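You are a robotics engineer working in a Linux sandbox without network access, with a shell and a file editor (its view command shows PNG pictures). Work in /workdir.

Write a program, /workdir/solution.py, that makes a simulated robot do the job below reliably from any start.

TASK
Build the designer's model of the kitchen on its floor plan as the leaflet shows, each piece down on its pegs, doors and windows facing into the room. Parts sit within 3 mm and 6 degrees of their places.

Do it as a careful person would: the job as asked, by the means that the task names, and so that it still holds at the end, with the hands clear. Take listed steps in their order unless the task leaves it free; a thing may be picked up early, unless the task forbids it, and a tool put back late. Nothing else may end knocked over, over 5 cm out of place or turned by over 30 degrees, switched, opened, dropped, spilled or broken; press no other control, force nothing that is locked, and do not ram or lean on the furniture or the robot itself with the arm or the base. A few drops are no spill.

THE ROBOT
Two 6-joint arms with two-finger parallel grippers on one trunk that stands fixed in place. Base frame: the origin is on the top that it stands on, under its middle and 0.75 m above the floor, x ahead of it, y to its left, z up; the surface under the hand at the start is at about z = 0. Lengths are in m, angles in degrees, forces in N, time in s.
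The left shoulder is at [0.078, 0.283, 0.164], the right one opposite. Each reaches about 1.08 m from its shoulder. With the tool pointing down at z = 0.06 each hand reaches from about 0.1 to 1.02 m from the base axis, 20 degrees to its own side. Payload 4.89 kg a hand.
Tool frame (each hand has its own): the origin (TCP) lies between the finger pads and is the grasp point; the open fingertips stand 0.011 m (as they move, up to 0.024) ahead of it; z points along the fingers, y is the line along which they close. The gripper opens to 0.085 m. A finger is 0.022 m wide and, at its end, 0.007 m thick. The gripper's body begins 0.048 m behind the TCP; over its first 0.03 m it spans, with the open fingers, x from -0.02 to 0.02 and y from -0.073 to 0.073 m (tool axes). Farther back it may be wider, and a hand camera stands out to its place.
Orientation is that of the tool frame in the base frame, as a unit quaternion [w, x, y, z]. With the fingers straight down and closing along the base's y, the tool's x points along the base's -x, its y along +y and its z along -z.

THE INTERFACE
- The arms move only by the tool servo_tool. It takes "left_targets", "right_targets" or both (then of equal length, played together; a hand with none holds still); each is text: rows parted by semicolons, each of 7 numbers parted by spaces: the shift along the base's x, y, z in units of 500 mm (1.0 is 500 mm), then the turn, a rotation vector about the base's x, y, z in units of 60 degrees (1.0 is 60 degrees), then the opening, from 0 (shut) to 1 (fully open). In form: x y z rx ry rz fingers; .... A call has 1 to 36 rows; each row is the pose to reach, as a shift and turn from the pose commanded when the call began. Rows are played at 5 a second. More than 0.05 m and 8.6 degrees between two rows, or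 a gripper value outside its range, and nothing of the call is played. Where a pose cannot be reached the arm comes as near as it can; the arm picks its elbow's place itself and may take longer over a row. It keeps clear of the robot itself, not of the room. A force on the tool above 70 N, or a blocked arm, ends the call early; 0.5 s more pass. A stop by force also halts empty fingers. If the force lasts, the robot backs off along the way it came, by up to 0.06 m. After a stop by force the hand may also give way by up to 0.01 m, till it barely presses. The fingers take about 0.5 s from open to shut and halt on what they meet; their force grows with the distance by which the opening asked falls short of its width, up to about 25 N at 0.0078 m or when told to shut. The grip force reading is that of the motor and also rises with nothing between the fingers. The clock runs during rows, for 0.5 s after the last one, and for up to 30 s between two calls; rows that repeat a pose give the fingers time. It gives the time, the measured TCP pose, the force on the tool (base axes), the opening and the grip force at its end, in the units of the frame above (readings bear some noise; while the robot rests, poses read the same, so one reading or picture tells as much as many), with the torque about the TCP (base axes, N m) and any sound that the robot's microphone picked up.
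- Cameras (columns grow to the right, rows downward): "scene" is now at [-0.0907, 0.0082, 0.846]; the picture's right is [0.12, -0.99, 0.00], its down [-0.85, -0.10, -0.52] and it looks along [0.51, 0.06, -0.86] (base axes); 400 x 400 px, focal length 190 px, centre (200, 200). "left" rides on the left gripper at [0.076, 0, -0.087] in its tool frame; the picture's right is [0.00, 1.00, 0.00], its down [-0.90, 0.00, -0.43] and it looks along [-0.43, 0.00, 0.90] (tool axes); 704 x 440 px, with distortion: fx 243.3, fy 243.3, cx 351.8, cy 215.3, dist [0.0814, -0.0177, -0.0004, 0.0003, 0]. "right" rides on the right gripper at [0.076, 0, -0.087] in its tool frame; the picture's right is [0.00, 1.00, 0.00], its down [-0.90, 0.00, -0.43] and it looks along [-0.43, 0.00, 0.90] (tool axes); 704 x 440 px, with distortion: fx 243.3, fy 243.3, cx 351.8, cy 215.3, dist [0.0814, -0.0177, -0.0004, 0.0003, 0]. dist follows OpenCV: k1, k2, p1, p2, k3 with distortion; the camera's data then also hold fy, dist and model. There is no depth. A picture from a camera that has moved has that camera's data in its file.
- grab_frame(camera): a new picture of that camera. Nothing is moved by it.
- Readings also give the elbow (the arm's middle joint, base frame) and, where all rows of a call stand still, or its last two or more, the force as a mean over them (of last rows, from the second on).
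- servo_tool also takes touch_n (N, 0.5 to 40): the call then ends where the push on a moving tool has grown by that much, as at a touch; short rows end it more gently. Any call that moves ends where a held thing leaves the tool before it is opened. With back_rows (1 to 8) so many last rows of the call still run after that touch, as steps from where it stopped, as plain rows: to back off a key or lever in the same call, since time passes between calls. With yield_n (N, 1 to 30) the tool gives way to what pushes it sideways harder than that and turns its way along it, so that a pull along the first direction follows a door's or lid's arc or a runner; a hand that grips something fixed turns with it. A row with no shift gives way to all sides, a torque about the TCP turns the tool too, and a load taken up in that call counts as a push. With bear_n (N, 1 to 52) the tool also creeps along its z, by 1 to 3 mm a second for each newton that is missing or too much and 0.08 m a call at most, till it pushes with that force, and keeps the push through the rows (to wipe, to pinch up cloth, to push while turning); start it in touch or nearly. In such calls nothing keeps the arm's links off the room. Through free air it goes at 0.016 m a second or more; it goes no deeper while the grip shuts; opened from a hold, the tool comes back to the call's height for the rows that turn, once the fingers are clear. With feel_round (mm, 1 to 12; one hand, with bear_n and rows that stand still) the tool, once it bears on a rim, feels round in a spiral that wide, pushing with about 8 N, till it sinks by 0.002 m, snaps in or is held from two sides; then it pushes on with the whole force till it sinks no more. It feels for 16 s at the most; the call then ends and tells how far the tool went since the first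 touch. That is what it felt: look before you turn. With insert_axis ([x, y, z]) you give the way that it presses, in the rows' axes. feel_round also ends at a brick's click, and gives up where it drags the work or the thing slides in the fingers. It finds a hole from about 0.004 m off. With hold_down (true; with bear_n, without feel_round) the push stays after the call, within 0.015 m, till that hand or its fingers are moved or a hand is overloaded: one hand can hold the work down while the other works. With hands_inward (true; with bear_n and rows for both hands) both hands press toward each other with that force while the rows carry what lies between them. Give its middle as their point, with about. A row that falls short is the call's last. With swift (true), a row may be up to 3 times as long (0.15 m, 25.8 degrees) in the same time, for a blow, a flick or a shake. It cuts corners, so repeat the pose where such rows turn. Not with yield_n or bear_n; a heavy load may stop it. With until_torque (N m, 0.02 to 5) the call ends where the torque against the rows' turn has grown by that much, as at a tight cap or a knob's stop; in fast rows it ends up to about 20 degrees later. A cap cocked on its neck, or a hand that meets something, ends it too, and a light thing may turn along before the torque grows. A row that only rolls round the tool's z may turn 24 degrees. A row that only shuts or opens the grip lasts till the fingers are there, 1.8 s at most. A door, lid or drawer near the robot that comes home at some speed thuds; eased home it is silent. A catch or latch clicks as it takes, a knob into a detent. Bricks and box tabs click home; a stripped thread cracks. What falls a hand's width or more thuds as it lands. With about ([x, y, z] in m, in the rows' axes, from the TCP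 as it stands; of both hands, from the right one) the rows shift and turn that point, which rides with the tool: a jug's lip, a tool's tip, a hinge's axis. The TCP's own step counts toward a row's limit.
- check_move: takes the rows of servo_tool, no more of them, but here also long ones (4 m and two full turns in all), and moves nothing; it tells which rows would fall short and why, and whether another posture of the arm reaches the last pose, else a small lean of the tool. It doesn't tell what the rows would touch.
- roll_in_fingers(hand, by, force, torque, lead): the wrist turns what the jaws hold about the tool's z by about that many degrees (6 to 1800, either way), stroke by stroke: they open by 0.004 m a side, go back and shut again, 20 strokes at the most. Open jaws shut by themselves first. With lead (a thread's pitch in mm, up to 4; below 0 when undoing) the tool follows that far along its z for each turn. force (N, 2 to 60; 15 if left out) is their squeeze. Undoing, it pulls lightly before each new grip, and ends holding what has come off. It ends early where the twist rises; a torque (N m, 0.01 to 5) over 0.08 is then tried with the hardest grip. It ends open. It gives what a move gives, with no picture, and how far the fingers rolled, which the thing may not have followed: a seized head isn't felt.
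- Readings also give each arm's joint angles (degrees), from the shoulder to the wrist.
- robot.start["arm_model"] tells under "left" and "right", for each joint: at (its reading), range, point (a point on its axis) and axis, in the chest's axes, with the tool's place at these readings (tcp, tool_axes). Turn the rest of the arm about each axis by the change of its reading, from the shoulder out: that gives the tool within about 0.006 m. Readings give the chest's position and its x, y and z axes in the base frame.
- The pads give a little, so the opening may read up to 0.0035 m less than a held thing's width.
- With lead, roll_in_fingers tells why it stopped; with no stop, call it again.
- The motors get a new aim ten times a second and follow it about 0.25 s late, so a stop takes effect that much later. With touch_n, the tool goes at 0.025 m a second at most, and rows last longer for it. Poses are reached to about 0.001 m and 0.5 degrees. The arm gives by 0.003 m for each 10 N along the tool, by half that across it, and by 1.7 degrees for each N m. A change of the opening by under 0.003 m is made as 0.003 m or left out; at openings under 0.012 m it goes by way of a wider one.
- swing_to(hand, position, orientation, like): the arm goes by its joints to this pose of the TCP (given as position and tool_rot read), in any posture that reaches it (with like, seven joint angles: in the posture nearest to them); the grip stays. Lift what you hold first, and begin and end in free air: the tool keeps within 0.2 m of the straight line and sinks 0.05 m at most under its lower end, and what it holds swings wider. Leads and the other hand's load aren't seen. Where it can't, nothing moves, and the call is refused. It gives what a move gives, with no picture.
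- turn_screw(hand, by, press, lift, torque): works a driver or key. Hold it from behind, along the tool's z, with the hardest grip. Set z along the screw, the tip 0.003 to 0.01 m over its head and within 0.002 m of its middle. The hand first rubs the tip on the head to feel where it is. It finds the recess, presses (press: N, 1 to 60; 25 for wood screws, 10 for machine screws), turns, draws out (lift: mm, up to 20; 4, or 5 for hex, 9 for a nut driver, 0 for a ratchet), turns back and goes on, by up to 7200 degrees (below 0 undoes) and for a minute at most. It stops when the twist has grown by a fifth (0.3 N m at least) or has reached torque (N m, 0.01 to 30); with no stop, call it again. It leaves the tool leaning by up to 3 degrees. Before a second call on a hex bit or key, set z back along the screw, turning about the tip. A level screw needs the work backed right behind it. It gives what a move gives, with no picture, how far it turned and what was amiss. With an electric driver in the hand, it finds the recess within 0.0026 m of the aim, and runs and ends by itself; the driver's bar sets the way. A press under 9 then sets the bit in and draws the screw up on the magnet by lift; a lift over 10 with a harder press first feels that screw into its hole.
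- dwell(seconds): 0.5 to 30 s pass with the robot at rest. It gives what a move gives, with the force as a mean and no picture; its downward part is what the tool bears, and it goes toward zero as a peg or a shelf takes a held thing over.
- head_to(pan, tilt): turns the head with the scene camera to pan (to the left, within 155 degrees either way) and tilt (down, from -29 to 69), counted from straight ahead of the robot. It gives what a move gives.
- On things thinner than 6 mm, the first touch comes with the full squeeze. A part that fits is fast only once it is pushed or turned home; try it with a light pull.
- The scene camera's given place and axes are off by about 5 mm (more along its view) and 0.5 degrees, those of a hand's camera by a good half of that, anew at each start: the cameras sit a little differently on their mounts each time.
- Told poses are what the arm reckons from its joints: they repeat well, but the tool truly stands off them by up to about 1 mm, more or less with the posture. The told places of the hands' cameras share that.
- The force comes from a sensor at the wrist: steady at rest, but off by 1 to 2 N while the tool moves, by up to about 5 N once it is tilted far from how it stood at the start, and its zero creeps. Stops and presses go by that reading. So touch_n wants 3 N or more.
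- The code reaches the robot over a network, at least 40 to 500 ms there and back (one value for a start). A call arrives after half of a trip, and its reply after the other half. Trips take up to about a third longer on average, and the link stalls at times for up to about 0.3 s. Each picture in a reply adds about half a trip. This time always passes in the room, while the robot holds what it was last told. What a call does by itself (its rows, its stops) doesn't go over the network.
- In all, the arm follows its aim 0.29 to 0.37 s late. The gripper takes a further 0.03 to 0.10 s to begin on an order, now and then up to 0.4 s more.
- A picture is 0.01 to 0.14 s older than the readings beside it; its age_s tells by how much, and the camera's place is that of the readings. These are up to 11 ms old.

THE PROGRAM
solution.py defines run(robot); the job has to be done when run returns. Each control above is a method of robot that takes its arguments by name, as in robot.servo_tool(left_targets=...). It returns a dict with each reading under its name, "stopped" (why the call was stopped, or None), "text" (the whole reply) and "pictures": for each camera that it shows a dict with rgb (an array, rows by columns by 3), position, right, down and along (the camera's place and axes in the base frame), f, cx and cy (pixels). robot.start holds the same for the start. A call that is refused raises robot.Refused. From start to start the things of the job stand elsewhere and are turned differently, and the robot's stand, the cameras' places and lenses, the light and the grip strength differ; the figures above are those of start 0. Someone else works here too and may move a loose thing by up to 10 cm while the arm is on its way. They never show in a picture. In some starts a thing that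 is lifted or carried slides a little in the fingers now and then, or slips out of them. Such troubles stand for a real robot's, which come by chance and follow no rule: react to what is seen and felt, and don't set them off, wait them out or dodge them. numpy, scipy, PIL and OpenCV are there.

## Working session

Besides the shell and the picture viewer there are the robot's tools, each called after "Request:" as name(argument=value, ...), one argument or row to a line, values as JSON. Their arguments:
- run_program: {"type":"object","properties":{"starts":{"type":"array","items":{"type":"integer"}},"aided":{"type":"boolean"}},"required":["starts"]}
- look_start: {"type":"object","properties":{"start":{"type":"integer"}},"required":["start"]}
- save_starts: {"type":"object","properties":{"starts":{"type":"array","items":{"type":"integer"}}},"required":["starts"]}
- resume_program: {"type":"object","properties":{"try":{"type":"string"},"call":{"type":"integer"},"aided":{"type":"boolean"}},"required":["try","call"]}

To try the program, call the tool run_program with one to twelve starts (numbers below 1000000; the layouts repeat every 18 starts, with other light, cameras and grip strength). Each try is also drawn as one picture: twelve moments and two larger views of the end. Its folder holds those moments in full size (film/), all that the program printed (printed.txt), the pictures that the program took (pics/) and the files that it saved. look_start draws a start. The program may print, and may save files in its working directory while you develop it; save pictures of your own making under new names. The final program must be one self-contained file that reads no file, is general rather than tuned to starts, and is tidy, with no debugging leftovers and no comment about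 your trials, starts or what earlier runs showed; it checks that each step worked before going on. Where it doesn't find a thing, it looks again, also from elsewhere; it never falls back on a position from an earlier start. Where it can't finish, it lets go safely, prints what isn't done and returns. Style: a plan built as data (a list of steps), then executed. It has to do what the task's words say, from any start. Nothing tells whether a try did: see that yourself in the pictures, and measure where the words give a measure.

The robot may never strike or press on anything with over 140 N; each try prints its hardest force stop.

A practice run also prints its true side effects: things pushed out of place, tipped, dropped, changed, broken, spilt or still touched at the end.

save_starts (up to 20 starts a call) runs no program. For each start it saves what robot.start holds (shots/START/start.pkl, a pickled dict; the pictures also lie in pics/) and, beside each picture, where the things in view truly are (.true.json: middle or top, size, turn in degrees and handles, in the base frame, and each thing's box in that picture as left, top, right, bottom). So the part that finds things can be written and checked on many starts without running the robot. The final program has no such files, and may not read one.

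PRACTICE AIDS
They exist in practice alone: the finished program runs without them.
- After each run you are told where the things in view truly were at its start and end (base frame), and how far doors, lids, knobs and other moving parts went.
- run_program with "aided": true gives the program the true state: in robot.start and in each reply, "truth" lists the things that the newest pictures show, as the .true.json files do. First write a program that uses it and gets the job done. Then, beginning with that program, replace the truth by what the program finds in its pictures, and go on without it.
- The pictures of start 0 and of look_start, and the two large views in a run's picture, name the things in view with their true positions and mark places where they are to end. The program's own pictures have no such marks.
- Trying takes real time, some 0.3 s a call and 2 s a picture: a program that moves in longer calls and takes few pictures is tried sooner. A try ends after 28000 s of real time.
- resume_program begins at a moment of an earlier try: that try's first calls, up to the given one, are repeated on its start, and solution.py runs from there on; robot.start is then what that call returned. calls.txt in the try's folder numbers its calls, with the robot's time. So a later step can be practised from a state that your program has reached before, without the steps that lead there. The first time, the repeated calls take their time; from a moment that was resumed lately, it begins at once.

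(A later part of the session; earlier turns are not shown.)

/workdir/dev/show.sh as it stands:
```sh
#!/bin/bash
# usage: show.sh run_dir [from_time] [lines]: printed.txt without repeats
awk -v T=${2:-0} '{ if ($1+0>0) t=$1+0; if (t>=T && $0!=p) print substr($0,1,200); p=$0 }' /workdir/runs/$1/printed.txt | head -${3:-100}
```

```bash
cd /workdir; dev/show.sh 017_start1 0 200 | cut -c1-190
```

```text
   27 calibrate 0.99 [-1.5,-1.9,-6.6] [-0.16,0.12,0.23]
   81 calibrate 0.98 [1.7,0.1,2.0] [-0.07,0.25,-0.46]
  112 survey [0.364,0.051] -91.1 missing [] [('drawe', 71), ('pantr', 70), ('micro', 68), ('balus', 63)]
  164 examine pantry True 0.70 -> 0.77 [0.37,-0.28,0.06] true-est [0.8,-1.4,0.5] 180
  194 examine balustrade True 0.63 -> 0.67 [0.51,-0.26,0.03] true-est None
  216 examine drawer chest True 0.72 -> 0.89 [0.28,-0.2,0.03] true-est [-0.3,0.0,-0.0] -1
  236 examine microwave True 0.69 -> 0.69 [0.61,-0.24,0.01] true-est [-0.8,-0.4,0.5] 179
  236 face drawer chest True [0.7,-0.64] looks 0
  236 PICK drawer chest right [0.28,-0.2,0.03] w33 o49 contact [-0.0,0.0,35.0] lean 0 merit 1.00
  250   over 0.86 true-est [-0.8,-0.2,-0.0] 0
  259   lifted w32.8 F [-0.1,-0.3,-0.9] 0.99/0.99/75 slid [0.1,-0.3,1.1][-0.1,-0.2,-0.1] true [-0.2,-0.3,0.2] 0
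  278   sight+ 0.90 0.87/0.89/135 at [0.0,1.4,16.7][0.2,-0.3,0.1] slid [0.2,-0.0,1.2][0.0,-0.2,-0.2] sd0.3 true [-0.1,-0.4,-0.1] 0
  282   sight 0.90 0.82/0.82/62 at [-0.1,-0.7,8.4][0.2,0.1,-0.0] slid [0.3,0.1,1.5][-0.0,-0.3,-0.2] sd0.3 true [-0.1,0.4,0.5] 0
  290   push True [2.8,0.1,1.0] 0.6 [1.2,-0.9,4.0] 2.0
  290   sight 0.88 0.89/0.85/62 at [0.6,0.8,0.2][0.2,-0.4,0.1] slid [0.3,0.1,0.7][-0.0,-0.4,-0.3] sd0.4 true [-0.4,-0.2,0.0] 0
  295   stands drawer chest True 0.89/0.87/108 [-2.7,0.7,0.8][0.4,2.3,0.1] looks 0 true [0.1,-0.4,0.0] 1
At the fridge: the right arm finds no way.
  316 FAILED the fridge isn't in its place
  316 face beadboard niche True [-0.64,0.22] looks 0
  316 PICK beadboard niche right [0.35,-0.2,0.01] w18 o34 contact [-0.0,0.0,14.0] lean 0 merit 0.94
  329   over 0.68 true-est [-0.5,0.5,0.5] 0
  337   lifted w18.0 F [-0.1,0.5,-1.0] 1.00/1.00/45 slid [0.2,0.1,0.4][0.1,-0.5,-0.1] true [-0.6,0.3,-0.1] -0
  349   sight+ 0.94 0.98/0.98/88 at [0.2,0.6,16.0][0.2,-0.4,0.1] slid [0.0,-0.3,0.9][0.1,-0.3,-0.0] sd0.4 true [0.1,0.0,0.1] 0
  353   sight 0.94 0.98/0.98/44 at [0.1,-0.0,8.1][0.1,0.0,0.0] slid [0.2,0.1,1.1][0.1,-0.3,-0.1] sd0.5 true [-0.0,0.1,-0.2] 0
  360   push True [-0.1,-0.3,-0.3] 0.0 [1.2,-0.6,4.2] 1.9
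  360   sight 0.92 0.86/0.88/44 at [0.1,0.5,0.7][0.2,-0.2,0.0] slid [-0.0,-0.1,0.5][0.2,-0.2,-0.1] sd0.6 true [-0.7,0.1,0.2] 0
  366   stands beadboard niche True 0.91/0.87/77 [0.3,0.3,0.5][-0.0,-0.3,-0.1] looks 0 true [0.7,-0.1,0.5] 1
  366 face pantry True [-0.62,0.46] looks 0
  366 PICK pantry right [0.37,-0.28,0.06] w27 o43 contact [0.0,-0.0,110.0] lean 0 merit 1.00
  379   over 0.66 true-est [1.1,-1.3,0.5] -0
  387   lifted w26.8 F [0.4,0.4,-1.0] 0.98/0.96/85 slid [-0.1,1.0,0.2][0.5,0.1,-0.0] true [0.0,0.1,-0.5] -0
  402   sight+ 0.94 0.96/0.97/170 at [-9.8,1.5,15.2][0.5,0.4,0.1] slid [0.1,0.2,-0.4][0.3,0.1,-0.0] sd0.3 true [0.8,0.4,-0.8] -1
  406   sight 0.97 0.89/0.87/85 at [0.1,1.1,8.1][0.5,-0.2,0.0] slid [0.1,0.7,-0.1][0.8,0.2,-0.0] sd0.4 true [0.1,0.6,-0.4] -1
  412   push False [-1.5,-0.9,7.8] 3.5
  432   watch True
  432   sight+* 0.93 0.86 0.94/0.93/313 at [-8.4,-0.3,16.2][-0.3,-0.2,-0.1] slid [0.4,0.8,0.7][0.4,0.2,0.0] sd0.2 true [0.3,-0.2,-0.5] -0
  437   sight* 0.96 0.86 0.86/0.87/225 at [-0.2,0.2,7.8][0.2,0.2,0.1] slid [0.2,1.0,0.7][0.5,0.2,0.0] sd0.2 true [0.7,-0.3,-0.2] -1
  445   push True [2.5,0.2,0.6] -0.1 [2.5,0.5,2.8] 1.7
  445   sight* 0.96 0.86 0.86/0.88/195 at [-0.3,1.0,-0.2][-0.0,0.2,-0.0] slid [-0.2,1.3,0.3][0.3,0.2,0.0] sd0.3 true [0.0,0.8,0.1] -0
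  451   stands pantry True 0.94/0.96/99 [-0.5,0.8,0.1][0.2,0.2,-0.2] looks 0 true [0.0,0.7,0.5] -0
  451 face china cupboard True [-1.5,1.69] looks 0
  451 PICK china cupboard right [0.42,-0.19,0.02] w22 o28 contact [-0.0,0.0,36.0] lean 0 merit 0.85
  474   over 0.69 true-est [-0.0,-0.0,0.5] 0
  482   lifted w22.0 F [-0.6,0.4,-0.9] 0.92/0.90/64 slid [-0.5,-0.1,1.2][0.0,-0.0,-0.0] true [-0.3,0.3,-0.1] 0
  496   sight+ 0.96 0.85/0.88/126 at [9.3,0.1,16.7][-0.0,-0.6,0.1] slid [-0.1,0.2,1.1][0.0,-0.4,-0.1] sd0.5 true [0.1,1.1,-0.0] 0
  501   sight 0.98 0.94/0.93/32 at [0.2,0.0,7.5][0.0,-0.1,0.1] slid [0.0,0.1,0.8][0.0,-0.5,-0.1] sd0.9 true [0.2,1.1,-0.2] 0
  508   push True [0.1,-0.2,0.1] 0.1 [1.1,-0.3,5.0] 2.3
  508   sight 0.97 0.96/0.95/26 at [0.5,0.5,0.9][0.3,-0.2,-0.3] slid [0.2,0.4,0.6][0.0,-0.7,-0.1] sd0.9 true [-0.3,0.1,0.2] -0
  514   stands china cupboard True 0.95/0.96/73 [0.5,0.2,0.6][-0.1,-0.5,-0.5] looks 0 true [-0.3,1.1,0.5] -0
  514 face pantry True [-0.79,0.0] looks 0
  514 PICK pantry right [0.14,-0.21,0.06] w33 o49 contact [-0.0,0.0,110.0] lean 0 merit 1.00
  525   over 0.90 true-est [0.9,-1.3,0.5] 0
  533   lifted w32.8 F [0.0,0.1,-1.1] 0.91/0.87/87 slid [0.1,0.2,0.7][0.1,-0.4,-0.0] true [0.8,-0.1,-0.1] 0
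  549   sight+ 0.93 0.99/0.99/98 at [8.5,-0.8,18.6][0.2,0.2,-0.1] slid [-0.1,-0.6,1.5][0.0,-0.1,-0.0] sd0.6 true [-0.1,-0.6,0.2] -0
  554   sight 0.93 1.00/1.00/33 at [1.3,-0.8,7.4][-0.3,-0.1,-0.3] slid [0.0,-0.5,1.6][0.1,-0.1,-0.1] sd2.3 true [0.1,-0.0,0.4] -0
  561   push True [0.2,1.0,0.6] 0.3 [-1.3,0.5,6.1] 2.7
  561   sight 0.93 1.00/1.00/30 at [-0.6,-0.3,1.6][-0.2,0.3,0.2] slid [0.2,-0.6,1.6][0.1,0.3,-0.1] sd2.3 true [-0.3,-0.3,0.3] 0
  566   stands pantry True 0.99/0.99/70 [-0.6,-0.6,0.8][-0.5,0.6,-0.1] looks 0 true [0.2,-0.2,0.5] 1
  566 PICK crown molding right [0.15,-0.34,0.01] w33 o49 contact [22.0,0.0,9.0] lean 33 merit -0.15
  581   over 0.82 true-est [0.1,-0.0,-0.0] -180
At the crown molding: the fingers don't get to the crown molding.
  599 examine crown molding True 0.82 -> 0.86 [0.15,-0.34,0.01] true-est [0.8,-1.2,-0.0] -179
  599 PICK crown molding right [0.15,-0.34,0.01] w33 o49 contact [22.0,0.0,9.0] lean 33 merit -0.15
  610   over 0.79 true-est [0.7,-1.3,-0.0] -179
  618   lifted w33.1 F [-0.7,0.0,-2.0] 0.95/0.96/44 slid [-0.2,-0.5,0.3][-0.0,0.5,0.3] true [0.4,-1.1,0.0] -179
  628   sight+ 1.00 0.97/0.98/119 at [-1.6,-0.7,18.9][-0.0,-1.8,0.0] slid [1.7,0.2,2.2][0.1,1.8,0.1] sd0.4 true [-0.2,-1.0,0.0] -179
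  634   sight 1.00 1.00/1.00/58 at [-0.5,0.3,10.0][-0.2,-1.2,0.2] slid [1.9,0.4,3.5][0.1,2.8,0.0] sd0.5 true [-0.3,-1.4,0.5] -179
  639   push False [-1.6,-1.3,13.0] 7.0
  658   watch True
  658   sight+* 1.00 0.91 0.61/0.56/244 SLID 0.70/0.66/257 at [2.4,-0.4,14.2][-0.1,2.0,-0.3] slid [-0.7,0.8,3.1][0.0,0.9,-0.0] sd0.2 true [-0.0,-0.8,1.3] -179
  664   sight* 1.00 0.92 0.67/0.70/197 SLID 0.81/0.83/202 at [0.2,1.1,6.5][0.2,-1.7,-0.0] slid [-0.8,0.1,1.4][0.1,2.6,0.1] sd0.3 true [0.1,-1.4,1.0] -179
  673   push True [-0.3,0.4,0.3] -0.6 [-1.8,-1.0,8.6] 2.6
  673   sight* 1.00 0.94 0.79/0.84/199 at [-0.2,0.2,1.1][-0.2,0.2,0.2] slid [-0.7,0.1,1.1][0.2,2.3,0.2] sd0.3 true [0.2,-1.7,1.0] -179
  679   stands crown molding True 0.69/0.72/116 [-0.9,0.3,1.6][0.1,-0.3,0.2] looks 0 true [0.8,-0.4,0.0] 1
  679 PICK knee wall right [0.47,-0.23,0.03] w20 o36 contact [-0.0,0.0,43.0] lean 0 merit 1.00
  700   over 0.89 true-est None
  709   lifted w20.0 F [-0.1,0.6,-1.1] 0.90/0.90/39 slid [0.2,-0.0,0.1][-0.0,0.4,-0.0] true None
  727   sight+ 0.94 0.93/0.93/82 at [-1.5,-0.4,15.2][0.3,0.8,0.1] slid [0.1,-0.1,0.1][-0.0,0.4,0.0] sd0.6 true None
  731   sight 0.97 0.95/0.96/41 at [0.4,-0.8,8.8][-0.2,-0.5,0.1] slid [0.0,-0.2,0.8][0.0,0.2,0.0] sd0.6 true None
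  736   push False [-0.9,-2.0,5.9] 2.6
  753   watch True
  753   sight+* 0.94 0.91 0.98/0.98/191 at [-0.5,-0.1,15.9][0.3,0.1,-0.7] slid [-0.1,-0.3,1.4][0.1,0.3,-0.3] sd0.2 true None
  758   sight* 0.98 0.90 0.98/0.97/149 at [-0.2,-0.2,8.2][-0.0,-0.1,-0.1] slid [-0.2,-0.3,1.3][0.3,0.1,-0.3] sd0.3 true None
  764   push False [-1.0,-3.7,8.4] 2.8
  766   sight* 0.99 0.91 0.98/0.98/150 at [-0.2,-0.1,8.9][0.0,-0.2,-0.1] slid [-0.2,-0.2,1.4][0.4,-0.0,-0.3] sd0.3 true None
  774   push True [0.6,0.0,0.2] -0.1 [0.3,0.1,3.5] 1.4
  774   sight* 0.98 0.91 0.91/0.87/118 at [1.9,-0.0,-0.1][0.2,-0.4,0.1] slid [0.5,-0.5,0.8][0.5,-0.5,-0.6] sd0.5 true None
  780   stands knee wall True 0.96/0.97/95 [-0.3,-0.5,1.2][-0.0,1.0,0.0] looks 0 true None
  811 face island base True [0.0,-0.59] looks 1
  811 PICK island base left [0.33,0.33,0.02] w48 o64 contact [0.0,0.0,28.0] lean 0 merit 1.00
  825   over 0.95 true-est [-0.2,-0.1,0.5] 0
  833   lifted w48.1 F [0.6,-0.3,-2.0] 0.93/0.94/82 slid [0.0,0.3,0.6][0.0,-0.0,0.1] true [-0.1,-0.4,-0.6] -0
  855   sight+ 0.96 0.97/0.97/165 at [0.6,1.9,15.9][0.6,0.3,-0.5] slid [0.1,0.3,0.8][0.3,0.0,0.0] sd0.3 true [0.6,-0.2,-0.4] -1
  860   sight 0.99 0.95/0.96/82 at [0.4,0.4,8.0][0.2,-0.2,-0.1] slid [0.4,0.3,0.9][0.3,0.1,0.1] sd0.3 true [0.1,0.2,-0.6] 0
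  867   push True [0.2,-2.2,1.0] 0.4 [-0.7,-0.1,4.0] 1.7
  867   sight 0.99 0.96/0.96/80 at [0.2,0.4,1.0][0.1,0.2,-0.1] slid [0.4,0.4,1.3][0.4,0.1,0.0] sd0.3 true [0.2,0.3,-0.1] 0
  872   stands island base True 0.97/0.96/128 [-0.1,0.3,0.6][0.7,0.3,-0.1] looks 0 true [-0.3,0.5,0.5] -0
  872 face sink unit True [0.0,0.83] looks 0
  872 PICK sink unit left [0.47,0.33,0.02] w32 o48 contact [0.0,-8.0,26.0] lean 12 merit 0.81
  893   over 0.69 true-est [-1.9,-0.7,0.5] -0
  902   lifted w32.0 F [0.5,-0.2,-1.2] 0.89/0.91/45 slid [0.2,0.1,0.2][0.2,-0.0,0.1] true [-0.3,0.4,0.1] -0
  924   sight+ 0.98 0.72/0.79/93 SLID 0.96/0.97/90 at [-0.3,-0.4,17.8][0.6,0.1,0.1] slid [0.5,-0.1,2.0][0.8,0.0,0.1] sd0.7 true [0.0,-0.3,0.4] 0
  929   sight 0.97 0.96/0.96/45 at [0.3,0.4,7.9][-0.3,-0.0,0.1] slid [0.7,-0.1,2.1][0.4,0.0,0.1] sd0.6 true [0.1,0.0,0.5] 0
  934   push False [-4.5,1.6,10.9] 4.5
  951   watch True
  951   sight+* 0.98 0.93 0.86/0.83/185 at [0.0,0.0,15.5][0.9,0.1,0.2] slid [0.5,-0.0,1.8][1.1,-0.1,0.2] sd0.2 true [-0.1,0.0,-0.1] 0
  956   sight* 0.95 0.92 0.92/0.92/143 at [-0.1,-0.1,7.7][-0.5,0.1,-0.6] slid [0.5,-0.2,1.6][0.6,0.0,-0.1] sd0.2 true [0.4,-0.1,0.2] -0
  964   push True [-0.6,0.3,-0.1] 0.0 [-0.1,-0.3,5.1] 2.2
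  964   sight* 0.95 0.91 0.96/0.95/140 at [-0.7,0.1,1.1][0.5,0.3,-0.1] slid [0.4,-0.2,1.4][0.8,0.2,-0.2] sd0.2 true [-0.6,-0.4,0.8] 0
  970   stands sink unit True 1.00/1.00/113 [-0.3,0.2,1.4][0.6,-0.1,0.1] looks 0 true [-0.3,0.8,0.5] 0
  970 face balustrade True [2.63,3.06] looks 0
  970 PICK balustrade right [0.51,-0.26,0.03] w12 o28 contact [-0.0,0.0,47.0] lean 0 merit 0.69
  995   over 0.85 true-est None
 1002   lifted w12.1 F [-0.2,0.6,-0.7] 0.93/0.93/54 slid [0.4,-0.0,-0.5][-0.1,0.5,0.0] true None
 1012   sight+ 0.89 0.99/0.99/105 at [0.8,0.1,17.1][-0.3,-0.2,0.3] slid [0.1,0.1,1.3][-0.0,-0.0,-0.0] sd0.5 true None
 1017   sight 0.95 0.94/0.95/52 at [1.0,0.8,6.9][0.3,0.2,0.1] slid [0.1,-0.1,1.2][-0.0,-0.0,-0.0] sd0.6 true None
 1022   push False [-1.2,-1.0,5.7] 2.5
 1043   watch True
 1043   sight+* 0.92 0.90 0.84/0.81/307 at [0.5,-0.2,15.1][-0.4,0.7,0.2] slid [0.6,0.2,1.5][-0.1,0.5,-0.0] sd0.2 true None
 1049   sight* 0.95 0.85 0.78/0.73/252 SLID 0.91/0.90/249 at [-0.9,-0.2,8.7][0.2,-1.0,-0.2] slid [-1.1,-0.1,1.8][0.1,-0.1,-0.3] sd0.2 true None
 1058   push True [0.1,0.2,-0.2] -0.1 [-0.9,0.3,4.8] 1.5
 1058   sight* 0.95 0.84 0.88/0.90/266 at [0.1,0.1,0.6][0.1,-0.2,-0.2] slid [-0.6,0.1,2.4][0.0,-0.1,-0.3] sd0.2 true None
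 1064   stands balustrade True 0.76/0.85/100 [0.4,0.4,-0.4][0.6,0.3,-0.3] looks 0 true None
 1064 PICK island top right [0.24,0.34,0.01] w55 o71 contact [0.0,0.0,6.0] lean 0 merit 0.67
 1092   over 0.81 true-est [0.7,-0.4,-0.0] -180
 1100   lifted w54.7 F [-0.7,0.8,-1.5] 0.94/0.92/121 slid [-0.4,0.0,0.4][-0.2,0.1,-0.5] true [-0.5,-0.4,-1.2] -180
 1114   sight+ 0.85 0.98/0.99/244 at [0.3,0.6,15.4][0.1,0.0,-0.4] slid [-0.1,0.2,0.8][0.1,-0.0,-0.4] sd0.1 true [0.2,0.1,-0.9] 180
 1118   sight 0.79 0.98/0.95/122 at [0.3,-0.6,8.3][-0.3,-0.0,-0.2] slid [-0.2,0.2,0.7][0.1,-0.0,-0.5] sd0.2 true [-0.7,0.1,-0.8] -180
 1125   push True [-0.4,-0.1,0.7] 0.6 [0.0,-0.2,2.4] 1.4
 1125   sight 0.78 0.93/0.90/121 at [0.0,-0.4,0.0][-0.1,0.2,-0.1] slid [-0.2,0.1,0.6][-0.0,-0.0,-0.4] sd0.2 true [0.2,-0.0,-0.7] -180
 1130   stands island top True 0.99/0.98/141 [0.0,0.1,0.6][0.6,0.1,0.0] looks 0 true [-0.3,-0.3,0.0] -179
 1148 face sink counter True [0.4,-0.71] looks 1
 1148 PICK sink counter left [0.53,0.48,0.01] w34 o50 contact [0.0,0.0,6.0] lean 0 merit 0.67
 1160   over 0.79 true-est [-0.5,0.1,0.0] 0
 1171   lifted w34.0 F [0.2,-1.1,0.2] 0.95/0.93/96 slid [0.3,-0.1,0.6][-0.4,0.0,-0.0] true [-0.0,-0.1,0.2] -0
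 1185   sight+ 0.92 0.93/0.93/192 at [-1.4,0.8,16.2][-0.8,0.3,-0.8] slid [0.2,-0.2,0.2][-0.5,0.1,0.0] sd0.1 true [-0.4,-0.0,-0.2] -0
 1190   sight 0.94 0.94/0.94/96 at [-0.2,0.1,8.4][-0.1,-0.1,-0.2] slid [0.0,-0.1,0.4][-0.3,0.1,-0.0] sd0.1 true [-0.4,0.2,-0.2] 0
 1197   push True [-0.7,0.7,0.2] -0.1 [-1.8,3.8,7.6] 1.6
 1197   sight 0.94 0.98/0.98/96 at [-0.3,-0.1,0.6][-0.3,0.3,0.0] slid [0.2,-0.1,0.7][-0.6,0.0,0.1] sd0.1 true [-0.3,0.1,-0.2] 0
 1202   stands sink counter True 0.95/0.96/127 [-0.2,1.1,0.8][-0.8,-0.2,-0.1] looks 0 true [-0.1,0.5,0.0] 0
 1202 PICK pedal bin right [0.6,-0.37,0.01] w16 o32 contact [0.0,-0.0,15.0] lean 0 merit 0.57
 1224   over 0.83 true-est [0.4,0.8,0.5] -66
 1232   lifted w16.4 F [-0.4,0.9,-1.1] 0.95/0.95/19 slid [-0.1,-0.6,0.8][0.1,0.0,0.0] true [-0.1,0.3,0.3] -66
 1251   sight+ 0.90 0.82/0.82/38 SLID 0.92/0.93/39 at [-1.2,0.5,13.9][-2.9,-5.3,0.7] slid [-0.3,-2.6,-1.3][6.1,-0.0,-0.0] sd0.8 true [0.1,0.5,0.4] -65
 1257   sight 0.89 0.94/0.94/18 at [0.2,0.3,8.1][0.1,-0.4,-0.4] slid [-0.3,-2.4,-1.3][6.2,-0.0,-0.0] sd0.8 true [0.1,-0.2,0.2] -65
 1264   push True [-0.2,-0.8,2.4] 0.9 [-2.2,-2.6,10.7] 4.6
 1264   sight 0.87 0.55/0.51/20 SLID 0.90/0.90/20 at [-1.1,0.3,3.0][3.3,5.6,-0.1] slid [-0.2,-1.1,-2.2][-0.3,0.0,-0.0] sd1.2 true [0.1,0.5,-2.1] -64
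 1269   stands pedal bin True 0.93/0.94/46 [-0.7,0.3,0.3][-0.2,0.2,0.0] looks 0 true [-0.0,0.5,0.5] 176
 1269 face microwave True [0.0,0.55] looks 0
 1269 PICK microwave right [0.61,-0.24,0.01] w20 o36 contact [0.0,2.0,11.0] lean 12 merit 0.66
 1282   over 0.88 true-est [-0.6,0.3,0.5] 0
 1290   lifted w20.0 F [-1.0,0.8,-0.7] 1.00/1.00/20 slid [-0.2,-0.3,0.6][-0.5,0.0,-0.0] true [-0.4,1.1,-0.6] 0
 1306   sight+ 0.93 0.95/0.92/38 at [-0.2,-0.8,16.0][0.0,0.3,-0.0] slid [-0.0,-0.6,0.6][0.1,0.0,-0.0] sd0.4 true [-1.2,-0.1,-0.1] -0
 1311   sight 0.88 0.90/0.91/20 at [-0.3,-0.1,8.0][-0.0,-0.1,0.2] slid [0.2,-0.6,0.7][0.1,0.0,-0.0] sd0.5 true [-1.1,-0.0,0.1] 0
 1318   push True [0.2,1.0,0.3] -0.1 [-0.8,-0.6,4.8] 1.8
 1318   sight 0.90 0.92/0.93/13 at [0.4,0.2,-0.2][-0.1,-0.2,0.2] slid [0.1,-0.3,0.7][0.1,0.0,-0.0] sd0.7 true [-1.1,0.4,-0.5] 0
 1323   stands microwave True 0.98/0.98/43 [0.1,0.0,0.4][-0.7,-0.1,-0.0] looks 0 true [-0.8,0.6,0.5] 1
 1323 PICK arch left [0.33,0.45,0.08] w12 o28 contact [-0.0,0.0,126.0] lean 0 merit 1.00
 1345   over 0.64 true-est None
 1354   lifted w12.1 F [1.1,-0.9,0.1] 1.00/1.00/30 slid [0.1,0.1,0.4][-0.0,0.3,0.0] true None
 1370   watch True
 1370   sight+* 0.91 0.85 0.96/0.93/348 at [1.3,0.9,16.4][0.1,-0.2,-0.0] slid [0.5,0.3,0.2][0.1,0.2,0.2] sd0.2 true None
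 1376   sight* 0.92 0.86 0.96/0.96/309 at [0.7,-0.5,8.5][0.1,-0.3,-0.1] slid [0.3,0.4,0.7][0.1,0.3,0.2] sd0.3 true None
 1383   push True [1.4,-0.1,-0.8] 0.1 [0.3,0.9,6.0] 2.1
 1383   sight* 0.91 0.88 0.94/0.89/308 at [0.5,0.2,0.8][-0.2,-0.4,-0.0] slid [0.8,0.3,0.6][0.0,0.4,0.3] sd0.3 true None
 1390   stands arch True 1.00/1.00/99 [0.5,-0.0,1.8][-0.0,-0.1,-0.0] looks 0 true None
 1390 PICK hutch wall left [0.34,0.5,0.08] w12 o28 contact [55.0,0.0,125.0] lean 0 merit -0.33
 1417   over 0.75 true-est [-1.6,0.6,-0.0] 180
 1425   lifted w12.1 F [1.1,-0.4,-1.8] 0.98/0.98/45 slid [0.0,0.1,1.0][-0.0,1.1,0.2] true [-2.4,-0.2,-0.3] 180
 1452   watch True
 1452   sight+* 0.83 0.91 0.69/0.50/293 SLID 0.97/0.97/296 at [6.3,8.6,30.9][-0.7,0.2,-0.1] slid [3.1,0.2,-0.8][0.2,0.0,0.1] sd0.3 true [-0.1,2.4,0.1] -180
 1458   sight* 0.87 0.95 0.97/0.93/247 at [-0.5,-0.0,6.2][-0.2,-0.0,-0.0] slid [3.3,-0.2,-1.7][0.0,-0.2,0.0] sd0.4 true [0.4,1.9,-1.0] -180
 1466   push True [-0.8,0.7,3.0] 0.9 [-2.1,1.2,11.6] 4.6
 1466   sight* 0.87 0.94 0.97/0.94/249 at [1.5,-0.1,3.4][-0.3,-0.6,-0.1] slid [3.9,-0.1,-2.5][0.2,0.1,-0.0] sd0.4 true [-0.0,2.0,-0.5] -180
 1483   sight+* 0.78 0.89 0.89/0.90/290 at [8.9,10.0,27.3][0.1,0.1,-0.1] slid [3.4,0.0,-1.4][0.0,0.1,-0.2] sd0.3 true [0.1,2.7,-0.9] -180
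 1490   sight* 0.86 0.92 0.98/0.95/250 at [-0.7,0.3,6.3][-0.1,0.2,0.1] slid [4.0,0.1,-2.9][-0.0,-0.2,0.0] sd0.4 true [0.2,2.3,-1.2] -180
 1498   push True [0.1,0.2,1.1] -0.1 [-0.3,1.6,6.6] 2.9
 1498   sight* 0.88 0.91 0.89/0.89/253 at [1.5,0.5,1.6][0.1,-0.9,-0.2] slid [3.8,0.1,-4.0][-0.1,0.2,-0.3] sd0.5 true [0.2,2.7,-1.1] -180
 1504   stands hutch wall True 1.00/1.00/108 [0.1,-0.1,-1.3][-0.1,-0.1,-0.1] looks 0 true [-1.0,-0.1,-0.0] 0
 1532 face patio door wall True [0.51,0.0] looks 2
 1532 PICK patio door wall right [0.37,-0.38,0.07] w12 o28 contact [0.0,0.0,110.0] lean 0 merit 1.00
 1553   over 0.62 true-est [2.8,0.1,0.5] 0
 1561   lifted w12.1 F [-0.3,1.1,-2.8] 1.00/1.00/48 slid [-0.2,0.0,-0.2][-0.0,-0.0,-0.1] true [1.8,0.1,-0.2] 1
 1604   watch True
 1604   sight+* 0.86 0.90 0.91/0.80/346 SLID 0.94/0.91/350 at [10.2,-6.3,15.2][-0.4,-0.1,0.3] slid [-0.4,3.1,0.3][-0.6,0.0,-0.5] sd0.4 true [2.3,0.1,-0.5] -0
 1610   sight* 0.88 0.82 0.88/0.84/215 at [1.8,-0.3,10.0][0.3,-0.2,-0.3] slid [-0.7,1.9,0.4][-0.3,-0.1,-0.7] sd0.4 true [2.3,-0.3,-0.6] 0
 1616   push False [0.3,0.1,10.9] 4.6
 1631   sight+* 0.88 0.89 0.89/0.83/262 at [8.5,-9.6,15.2][-0.4,-0.2,0.3] slid [-0.6,1.4,0.4][-0.7,-0.2,-0.8] sd0.4 true [2.0,-0.2,-0.0] -0
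 1637   sight* 0.86 0.81 0.98/0.96/219 at [0.6,0.2,7.8][-0.0,-0.0,-0.0] slid [-0.4,1.7,0.7][-0.9,-0.6,-0.6] sd0.4 true [2.2,-0.0,-0.5] 0
 1643   push False [-1.2,-1.0,9.4] 3.3
 1646   sight* 0.85 0.87 0.80/0.76/298 SLID 0.96/0.96/221 at [0.4,-4.8,10.7][-1.0,-0.3,0.2] slid [-0.0,-1.9,2.1][-1.8,-0.8,-0.5] sd0.4 true [1.9,-0.1,0.1] 0
 1652   push False [-6.8,0.1,13.6] 4.7
 1655   sight* 0.86 0.87 0.84/0.82/217 at [0.6,-2.0,8.3][-0.3,0.1,0.0] slid [-0.4,-2.3,1.2][-1.8,-0.6,-0.5] sd0.4 true [1.2,0.1,-0.0] 0
 1661   push False [-6.3,0.2,12.0] 5.3
 1675   sight+* 0.89 0.88 0.92/0.87/254 at [7.2,-8.7,19.4][-1.8,0.7,-0.2] slid [-0.5,0.4,0.9][-3.8,-0.2,-0.6] sd0.5 true None
 1681   sight* 0.86 0.85 0.92/0.94/216 at [0.7,0.4,8.6][-0.3,-0.2,0.3] slid [-0.7,1.3,1.5][-4.2,-0.3,-0.5] sd0.4 true [-0.3,0.2,-0.2] 0
 1688   push False [-1.7,-0.6,9.4] 3.6
 1690   sight* 0.88 0.85 0.94/0.95/300 at [0.8,-0.7,9.1][0.0,-0.3,-0.1] slid [-0.7,1.1,1.8][-4.4,-0.5,-0.5] sd0.5 true [-0.4,-0.2,-0.2] 0
 1696   push False [-0.2,-1.3,10.1] 5.0
 1698   sight* 0.86 0.87 0.74/0.76/230 at [0.1,-0.7,9.2][-0.3,0.1,-0.2] slid [-0.4,0.7,2.0][-4.8,-0.7,-0.5] sd0.7 true None
```

```bash
cd /workdir; cat dev/rp.py; cat dev/dv.py; ls runs/017_start1 runs/017_start1/film; grep -n "" runs/017_start0/calls.txt | awk 'NR%1==0' | sed -n '1,3p'
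```

```text
from dv import *
import util
KD={st.kind.name:st.kind for st in PLAN}
def r1(v,k=1): return np.round(np.asarray(v,float),k).tolist()
class Run:
    def __init__(s,name):
        s.dir=glob.glob(f'/workdir/runs/{name}')[0]; s.log=pickle.load(open(s.dir+'/log.pkl','rb'))
        s.files=sorted([f for f in glob.glob(s.dir+'/pics/*.png') if not os.path.basename(f).startswith('000')],key=lambda f:int(os.path.basename(f).split('_')[0]))
        s.pics=[e for e in s.log if e[0]=='pic']; s.start=pickle.load(open('/workdir/shots/0/start.pkl','rb')); s.next=0
    class Refused(Exception): pass
    def grab_frame(s,camera):
        f=s.files[s.next]; assert camera in f,(f,camera); s.next+=1; return dict(pictures={camera:util.load(f)})
    def events(s,*names): return [e for e in s.log if e[0] in names]
    def view(s,i):
        _,cam,truth,arms=s.pics[i]; b=Builder(s); s.next=i
        for a in b.arms: a.reading,a.mount=arms[a.side]
        return [a for a in b.arms if a.side==cam][0].look()
    def truth(s,i): return s.pics[i][2]
    def restore(s,e):
        d=e[1]; b=Builder(s); s.next=d['pic']; site=b.site=Site(d['floor'],np.eye(4),[])
        site.leaflet=Boxes(**d['leaflet']); site.racks=Boxes(**d['racks']); site.built=tuple(PLAN[i] for i in d['built'])
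        site.loose=[Piece(KD[n],p,tumbled=t) for n,p,t in d['loose']]
        for a in b.arms:
            x=d['arms'][a.side]; a.reading,a.aim,a.mount,a.opening=x['reading'],x['aim'],x['mount'],x['opening']
            if x['load']:
                l=x['load']; a.load=Load(Piece(KD[l['name']],np.eye(4)),Transfer(a,Grip(**l['grip']),np.eye(4),l['goal'],0,0,None),l['hold'])
        b.by={a.side:a for a in b.arms}
        return b
def overlay(v,items,centre,half=90,sc=4,g=1.0):
    c=np.clip(v.project(centre[None])[0].astype(int),half,np.array(v.rgb.shape[1::-1])-half); x0,y0=c-half
    im=cv2.resize(gam(v.rgb[y0:y0+2*half,x0:x0+2*half].clip(0,255),g),None,fx=sc,fy=sc,interpolation=cv2.INTER_CUBIC)
    for pts,col in items:
        for p in v.project(pts):
            q=np.round((p-[x0,y0]+0.5)*sc-0.5).astype(int)
            if 0<=q[0]<im.shape[1] and 0<=q[1]<im.shape[0]: im[q[1]:q[1]+2,q[0]:q[0]+2]=col
    return im
def seen_pts(outline,v,frame,others): return apply(frame,outline.points[outline.seen(v,frame,others)])
import sys,pickle,glob,time,os
sys.path.insert(0,'/workdir/dev')
from util import sheet,gam,Image
MODS=[m for m in ['base','solid','body','view','kit','floor','face','detect','arm','plan','grip','site','move','find','hand','work'] if os.path.exists(f'/workdir/dev/m_{m}.py')]
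exec(compile(''.join(open(f'/workdir/dev/m_{m}.py').read() for m in MODS),'sol','exec'),globals())
SH={'left':np.array([0.06,0.42,0.164]),'right':np.array([0.06,-0.42,0.164])}
def tool_of(r,side):
    q=r[side+'_tool_rot']; return pose(r[side+'_position'],Rotation.from_quat([*q[1:],q[0]]).as_matrix())
def survey(s): return pickle.load(open(f'/workdir/runs/{"007" if s<9 else "008"}_start{s}/survey.pkl','rb'))
def mkview(x,mount=np.zeros(6)):
    r=x['r'];side=x['side'];other='left' if side=='right' else 'right'
    cov=[hand_at(tool_of(r,side),r[side+'_width'])[:-2].grown(0.001),hand_at(tool_of(r,other),r[other+'_width'])]+[posture_for(SH[k],tool_of(r,k)).links for k in SH]
    v=View(x['pic'],mount,cov); v.side=side; return v
def truth(o):
    d={}
    for x in o:
        for t in x['truth'] or []: d[(t['name'].replace('model ',''),tuple(t['centre']))]=t
    return d
def draw(v,pts,col=(255,0,0),im=None,sc=2):
    if im is None: im=cv2.resize(v.rgb.astype(np.uint8),None,fx=sc,fy=sc,interpolation=cv2.INTER_CUBIC)
    for p in v.project(pts): 
        q=np.round((p+0.5)*sc-0.5).astype(int)
        if 0<=q[0]<im.shape[1] and 0<=q[1]<im.shape[0]: im[q[1]:q[1]+1+(sc>2),q[0]:q[0]+1+(sc>2)]=col
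    return im
runs/017_start1:
calls.txt
film
film.png
log.pkl
pics
printed.txt
solution.py

runs/017_start1/film:
00_0s.png
01_92s.png
02_241s.png
03_376s.png
04_721s.png
05_1100s.png
06_1502s.png
07_2056s.png
08_2811s.png
09_3283s.png
10_3835s.png
11_4409s.png
1:1 1.3 s servo_tool
2:2 2.7 s servo_tool
3:3 4.0 s servo_tool
```

```bash
cd /workdir; dev/show.sh 017_start1 1698 70 | cut -c1-200
```

```text
 1698   sight* 0.86 0.87 0.74/0.76/230 at [0.1,-0.7,9.2][-0.3,0.1,-0.2] slid [-0.4,0.7,2.0][-4.8,-0.7,-0.5] sd0.7 true None
 1704   push False [1.3,0.5,10.8] 5.2
At the patio door wall: the patio door wall doesn't go on its pegs.
 1719   watch False
 1719   sight+ 0.85 1.00/1.00/101 at [9.3,-10.6,54.5][-0.9,-0.0,0.4] slid [-0.5,0.6,0.8][-5.8,-0.7,-0.4] sd2.2 true None
 1728   sight 0.87 1.00/1.00/50 at [-0.0,-0.7,7.9][-0.3,0.0,0.1] slid [-0.1,0.5,0.6][-6.0,-0.7,-0.4] sd2.4 true None
 1733   push False [2.5,0.0,7.4] 3.3
 1754   watch True
 1754   sight+* 0.83 0.88 0.98/0.96/202 at [7.1,-9.5,67.4][-0.4,0.6,-0.6] slid [-0.7,1.2,0.6][-6.4,-0.1,-0.6] sd0.7 true None
 1763   sight* 0.88 0.92 0.96/0.95/214 at [0.0,1.6,8.1][0.3,-0.0,0.3] slid [-0.7,2.2,0.5][-6.2,-0.4,-0.5] sd0.7 true None
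 1769   push False [2.5,0.0,6.4] 2.9
 1771   sight* 0.86 0.92 0.91/0.86/221 at [0.7,0.1,8.8][-0.4,-0.3,0.1] slid [-0.4,2.6,0.4][-6.5,-0.5,-0.6] sd0.6 true None
 1779   push True [0.1,-1.1,0.5] 0.3 [-1.2,-1.1,4.1] 1.3
 1779   sight* 0.84 0.91 0.97/0.97/208 at [1.1,-0.3,-0.6][-0.4,-0.0,0.1] slid [-0.1,2.7,-0.0][-7.0,-0.6,-0.6] sd0.6 true [-1.6,-0.6,0.3] 0
 1784   stands patio door wall True 1.00/1.00/148 [0.0,0.5,-0.6][-0.0,0.1,0.1] looks 0 true None
 1784 face window wall True [-1.7,0.0] looks 0
 1784 PICK window wall right [0.37,-0.43,0.06] w12 o28 contact [0.0,0.0,95.0] lean 0 merit 1.00
 1815   over 0.57 true-est None
 1823   lifted w12.1 F [0.0,1.3,-2.0] 0.96/0.96/48 slid [-0.2,-0.0,-0.3][-0.4,-0.0,-0.1] true None
 1871   watch True
 1871   sight+* 0.89 0.79 0.52/0.53/327 SLID 0.85/0.88/324 at [-9.3,6.9,18.0][8.8,0.3,-0.4] slid [-0.1,-1.8,0.8][9.3,-0.0,-0.3] sd0.5 true None
 1879   sight* 0.96 0.80 0.99/0.97/284 at [-1.5,-1.5,8.9][-0.4,0.6,-0.0] slid [-0.5,-2.9,1.1][8.9,0.8,-0.6] sd0.5 true None
 1886   push False [1.9,0.3,8.3] 3.1
 1902   sight+* 0.97 0.78 0.87/0.81/333 SLID 0.94/0.95/329 at [-9.9,-12.9,15.3][-1.6,0.5,0.0] slid [-1.0,-4.6,0.9][7.4,1.3,-0.7] sd0.7 true None
 1908   sight* 0.96 0.78 0.94/0.90/288 at [-1.1,-1.3,8.8][-0.4,0.3,-0.4] slid [-1.0,-4.2,-0.0][7.2,1.7,-0.8] sd0.5 true None
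 1915   push False [-0.6,-0.3,7.3] 4.7
 1917   sight* 0.93 0.79 0.90/0.83/289 at [-1.1,-0.9,8.3][-0.4,0.5,-0.3] slid [-0.9,-3.9,0.0][6.9,1.9,-0.9] sd0.6 true None
 1923   push False [0.1,-0.6,9.7] 4.9
 1925   sight* 0.89 0.76 0.90/0.85/289 at [-0.9,0.1,7.9][-0.1,0.8,-0.3] slid [-0.9,-3.9,-0.6][6.5,2.1,-0.9] sd0.5 true None
 1932   push False [0.5,-0.5,9.7] 4.0
 1946   sight+* 0.94 0.77 0.85/0.88/329 at [-8.0,-11.2,15.9][-1.0,0.0,0.1] slid [-1.0,-5.1,0.4][5.8,2.1,-0.7] sd0.6 true None
 1953   sight* 0.91 0.77 0.93/0.93/287 at [-1.0,1.0,8.8][0.3,0.2,-0.4] slid [-1.1,-4.1,1.0][5.9,2.0,-0.9] sd0.6 true None
 1959   push False [-0.3,-0.7,9.9] 4.9
 1961   sight* 0.87 0.77 0.95/0.96/284 at [-0.9,0.1,8.8][-0.2,0.5,-0.5] slid [-1.2,-4.4,1.5][5.9,2.2,-1.0] sd0.5 true None
 1967   push False [-2.4,-0.7,9.7] 4.9
 1969   sight* 0.91 0.77 0.94/0.95/271 at [-0.9,0.9,7.6][-0.3,0.4,-0.3] slid [-0.7,-3.3,0.4][5.7,2.3,-1.1] sd0.6 true None
 1976   push False [3.4,-0.3,7.6] 4.5
At the window wall: the window wall doesn't go on its pegs.
 1998   watch True
 1998   sight+* 0.84 0.65 0.59/0.50/337 SLID 0.62/0.58/331 at [-11.5,-6.2,17.0][0.9,0.9,0.6] slid [-1.0,-2.7,1.8][6.9,2.6,-0.5] sd0.5 true None
 2005   sight* 0.88 0.57 0.72/0.74/199 at [0.2,-0.1,8.5][0.2,-0.1,0.0] slid [-1.2,-3.2,1.9][6.9,2.4,-0.2] sd0.5 true None
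 2011   push False [-1.7,-1.0,10.3] 4.5
 2025   sight+* 0.83 0.64 0.57/0.57/331 at [-10.1,-8.5,16.1][0.2,0.7,0.1] slid [-1.0,-3.3,3.1][7.0,2.8,-0.2] sd0.4 true None
 2032   sight* 0.86 0.61 0.66/0.66/196 SLID 0.73/0.76/197 at [0.9,-4.1,9.6][-0.6,-0.5,0.3] slid [-0.9,-7.1,4.1][6.2,2.5,-0.1] sd0.4 true None
 2041   push True [2.3,-2.1,1.4] 1.3 [1.0,-3.0,10.4] 5.0
 2041   sight* 0.80 0.60 0.64/0.67/192 at [2.2,-1.0,4.1][-0.8,-1.0,0.1] slid [-1.2,-6.7,5.3][5.4,2.3,0.0] sd0.4 true None
 2046   sight* 0.84 0.62 0.72/0.75/200 at [-1.2,-1.6,10.2][-0.9,0.2,0.1] slid [-0.9,-7.4,5.5][5.4,2.3,0.0] sd0.6 true None
 2056   push False [-4.8,-1.9,13.3] 7.1
 2058   sight* 0.81 0.63 0.64/0.57/198 SLID 0.72/0.75/194 at [0.9,3.2,11.9][0.7,-0.4,-0.1] slid [-1.2,-5.4,8.0][5.7,1.5,-0.1] sd0.5 true None
At the window wall: the right arm fell short.
 2087   watch True
 2087   sight+* 0.82 0.66 0.55/0.48/313 SLID 0.70/0.70/316 at [-10.2,-10.9,12.1][-0.8,0.7,0.0] slid [-0.7,-6.4,5.4][4.9,1.8,-0.1] sd0.4 true None
 2093 STOPPED stopped in row 3 (right hand): the force on the tool changed by as much as was asked; the commanded pose now lies on the
 2105   sight+* 0.82 0.67 0.66/0.65/319 at [-8.9,-9.6,15.0][-0.3,0.3,0.1] slid [-0.7,-6.8,5.3][4.9,1.8,0.1] sd0.5 true None
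 2111 STOPPED stopped in row 3 (right hand): the force on the tool changed by as much as was asked; the commanded pose now lies on the
 2124   sight+* 0.83 0.66 0.65/0.61/322 at [-9.3,-10.1,15.4][-0.3,0.4,-0.2] slid [-0.7,-7.6,5.4][4.7,2.4,0.2] sd0.6 true None
 2130 STOPPED stopped in row 3 (right hand): the force on the tool changed by as much as was asked; the commanded pose now lies on the
At the window wall: the window wall doesn't go on its pegs.
 2148   watch True
 2148   sight+* 0.83 0.64 0.66/0.62/324 at [-9.9,-10.0,15.9][-0.3,0.5,-0.2] slid [-0.7,-8.6,6.1][4.4,2.7,0.2] sd0.7 true None
 2155 STOPPED stopped in row 3 (right hand): the force on the tool changed by as much as was asked; the commanded pose now lies on the
 2167   sight+* 0.80 0.65 0.63/0.54/316 SLID 0.69/0.63/327 at [-9.3,-11.5,13.6][-1.2,0.7,-0.3] slid [-0.6,-9.3,4.0][3.1,2.9,0.1] sd0.4 true None
 2173 STOPPED stopped in row 3 (right hand): the force on the tool changed by as much as was asked; the commanded pose now lies on the
 2186   sight+* 0.81 0.56 0.53/0.41/340 SLID 0.74/0.55/340 at [-7.9,-4.0,9.1][4.1,-0.4,-0.0] slid [-0.8,-11.0,-2.1][7.5,2.6,0.1] sd0.8 true None
 2192   sight* 0.86 0.62 0.57/0.49/207 SLID 0.76/0.70/184 at [0.3,-1.6,18.5][-1.8,-0.5,0.1] slid [-1.0,-9.6,6.9][5.2,1.8,0.0] sd1.0 true None
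At the window wall: the right arm fell short.
 2220   watch True
 2220   sight+* 0.83 0.66 0.56/0.42/315 SLID 0.64/0.53/320 at [-8.8,-6.8,14.7][-1.7,0.3,0.0] slid [-0.5,-5.4,6.1][3.7,2.1,0.1] sd0.5 true None
 2226 STOPPED stopped in row 3 (right hand): the force on the tool changed by as much as was asked; the commanded pose now lies on the
 2238   sight+* 0.81 0.67 0.67/0.54/318 SLID 0.69/0.65/320 at [-8.9,-11.8,15.5][-0.3,0.3,0.0] slid [-0.3,-7.6,5.9][3.3,2.3,0.0] sd0.4 true None
```

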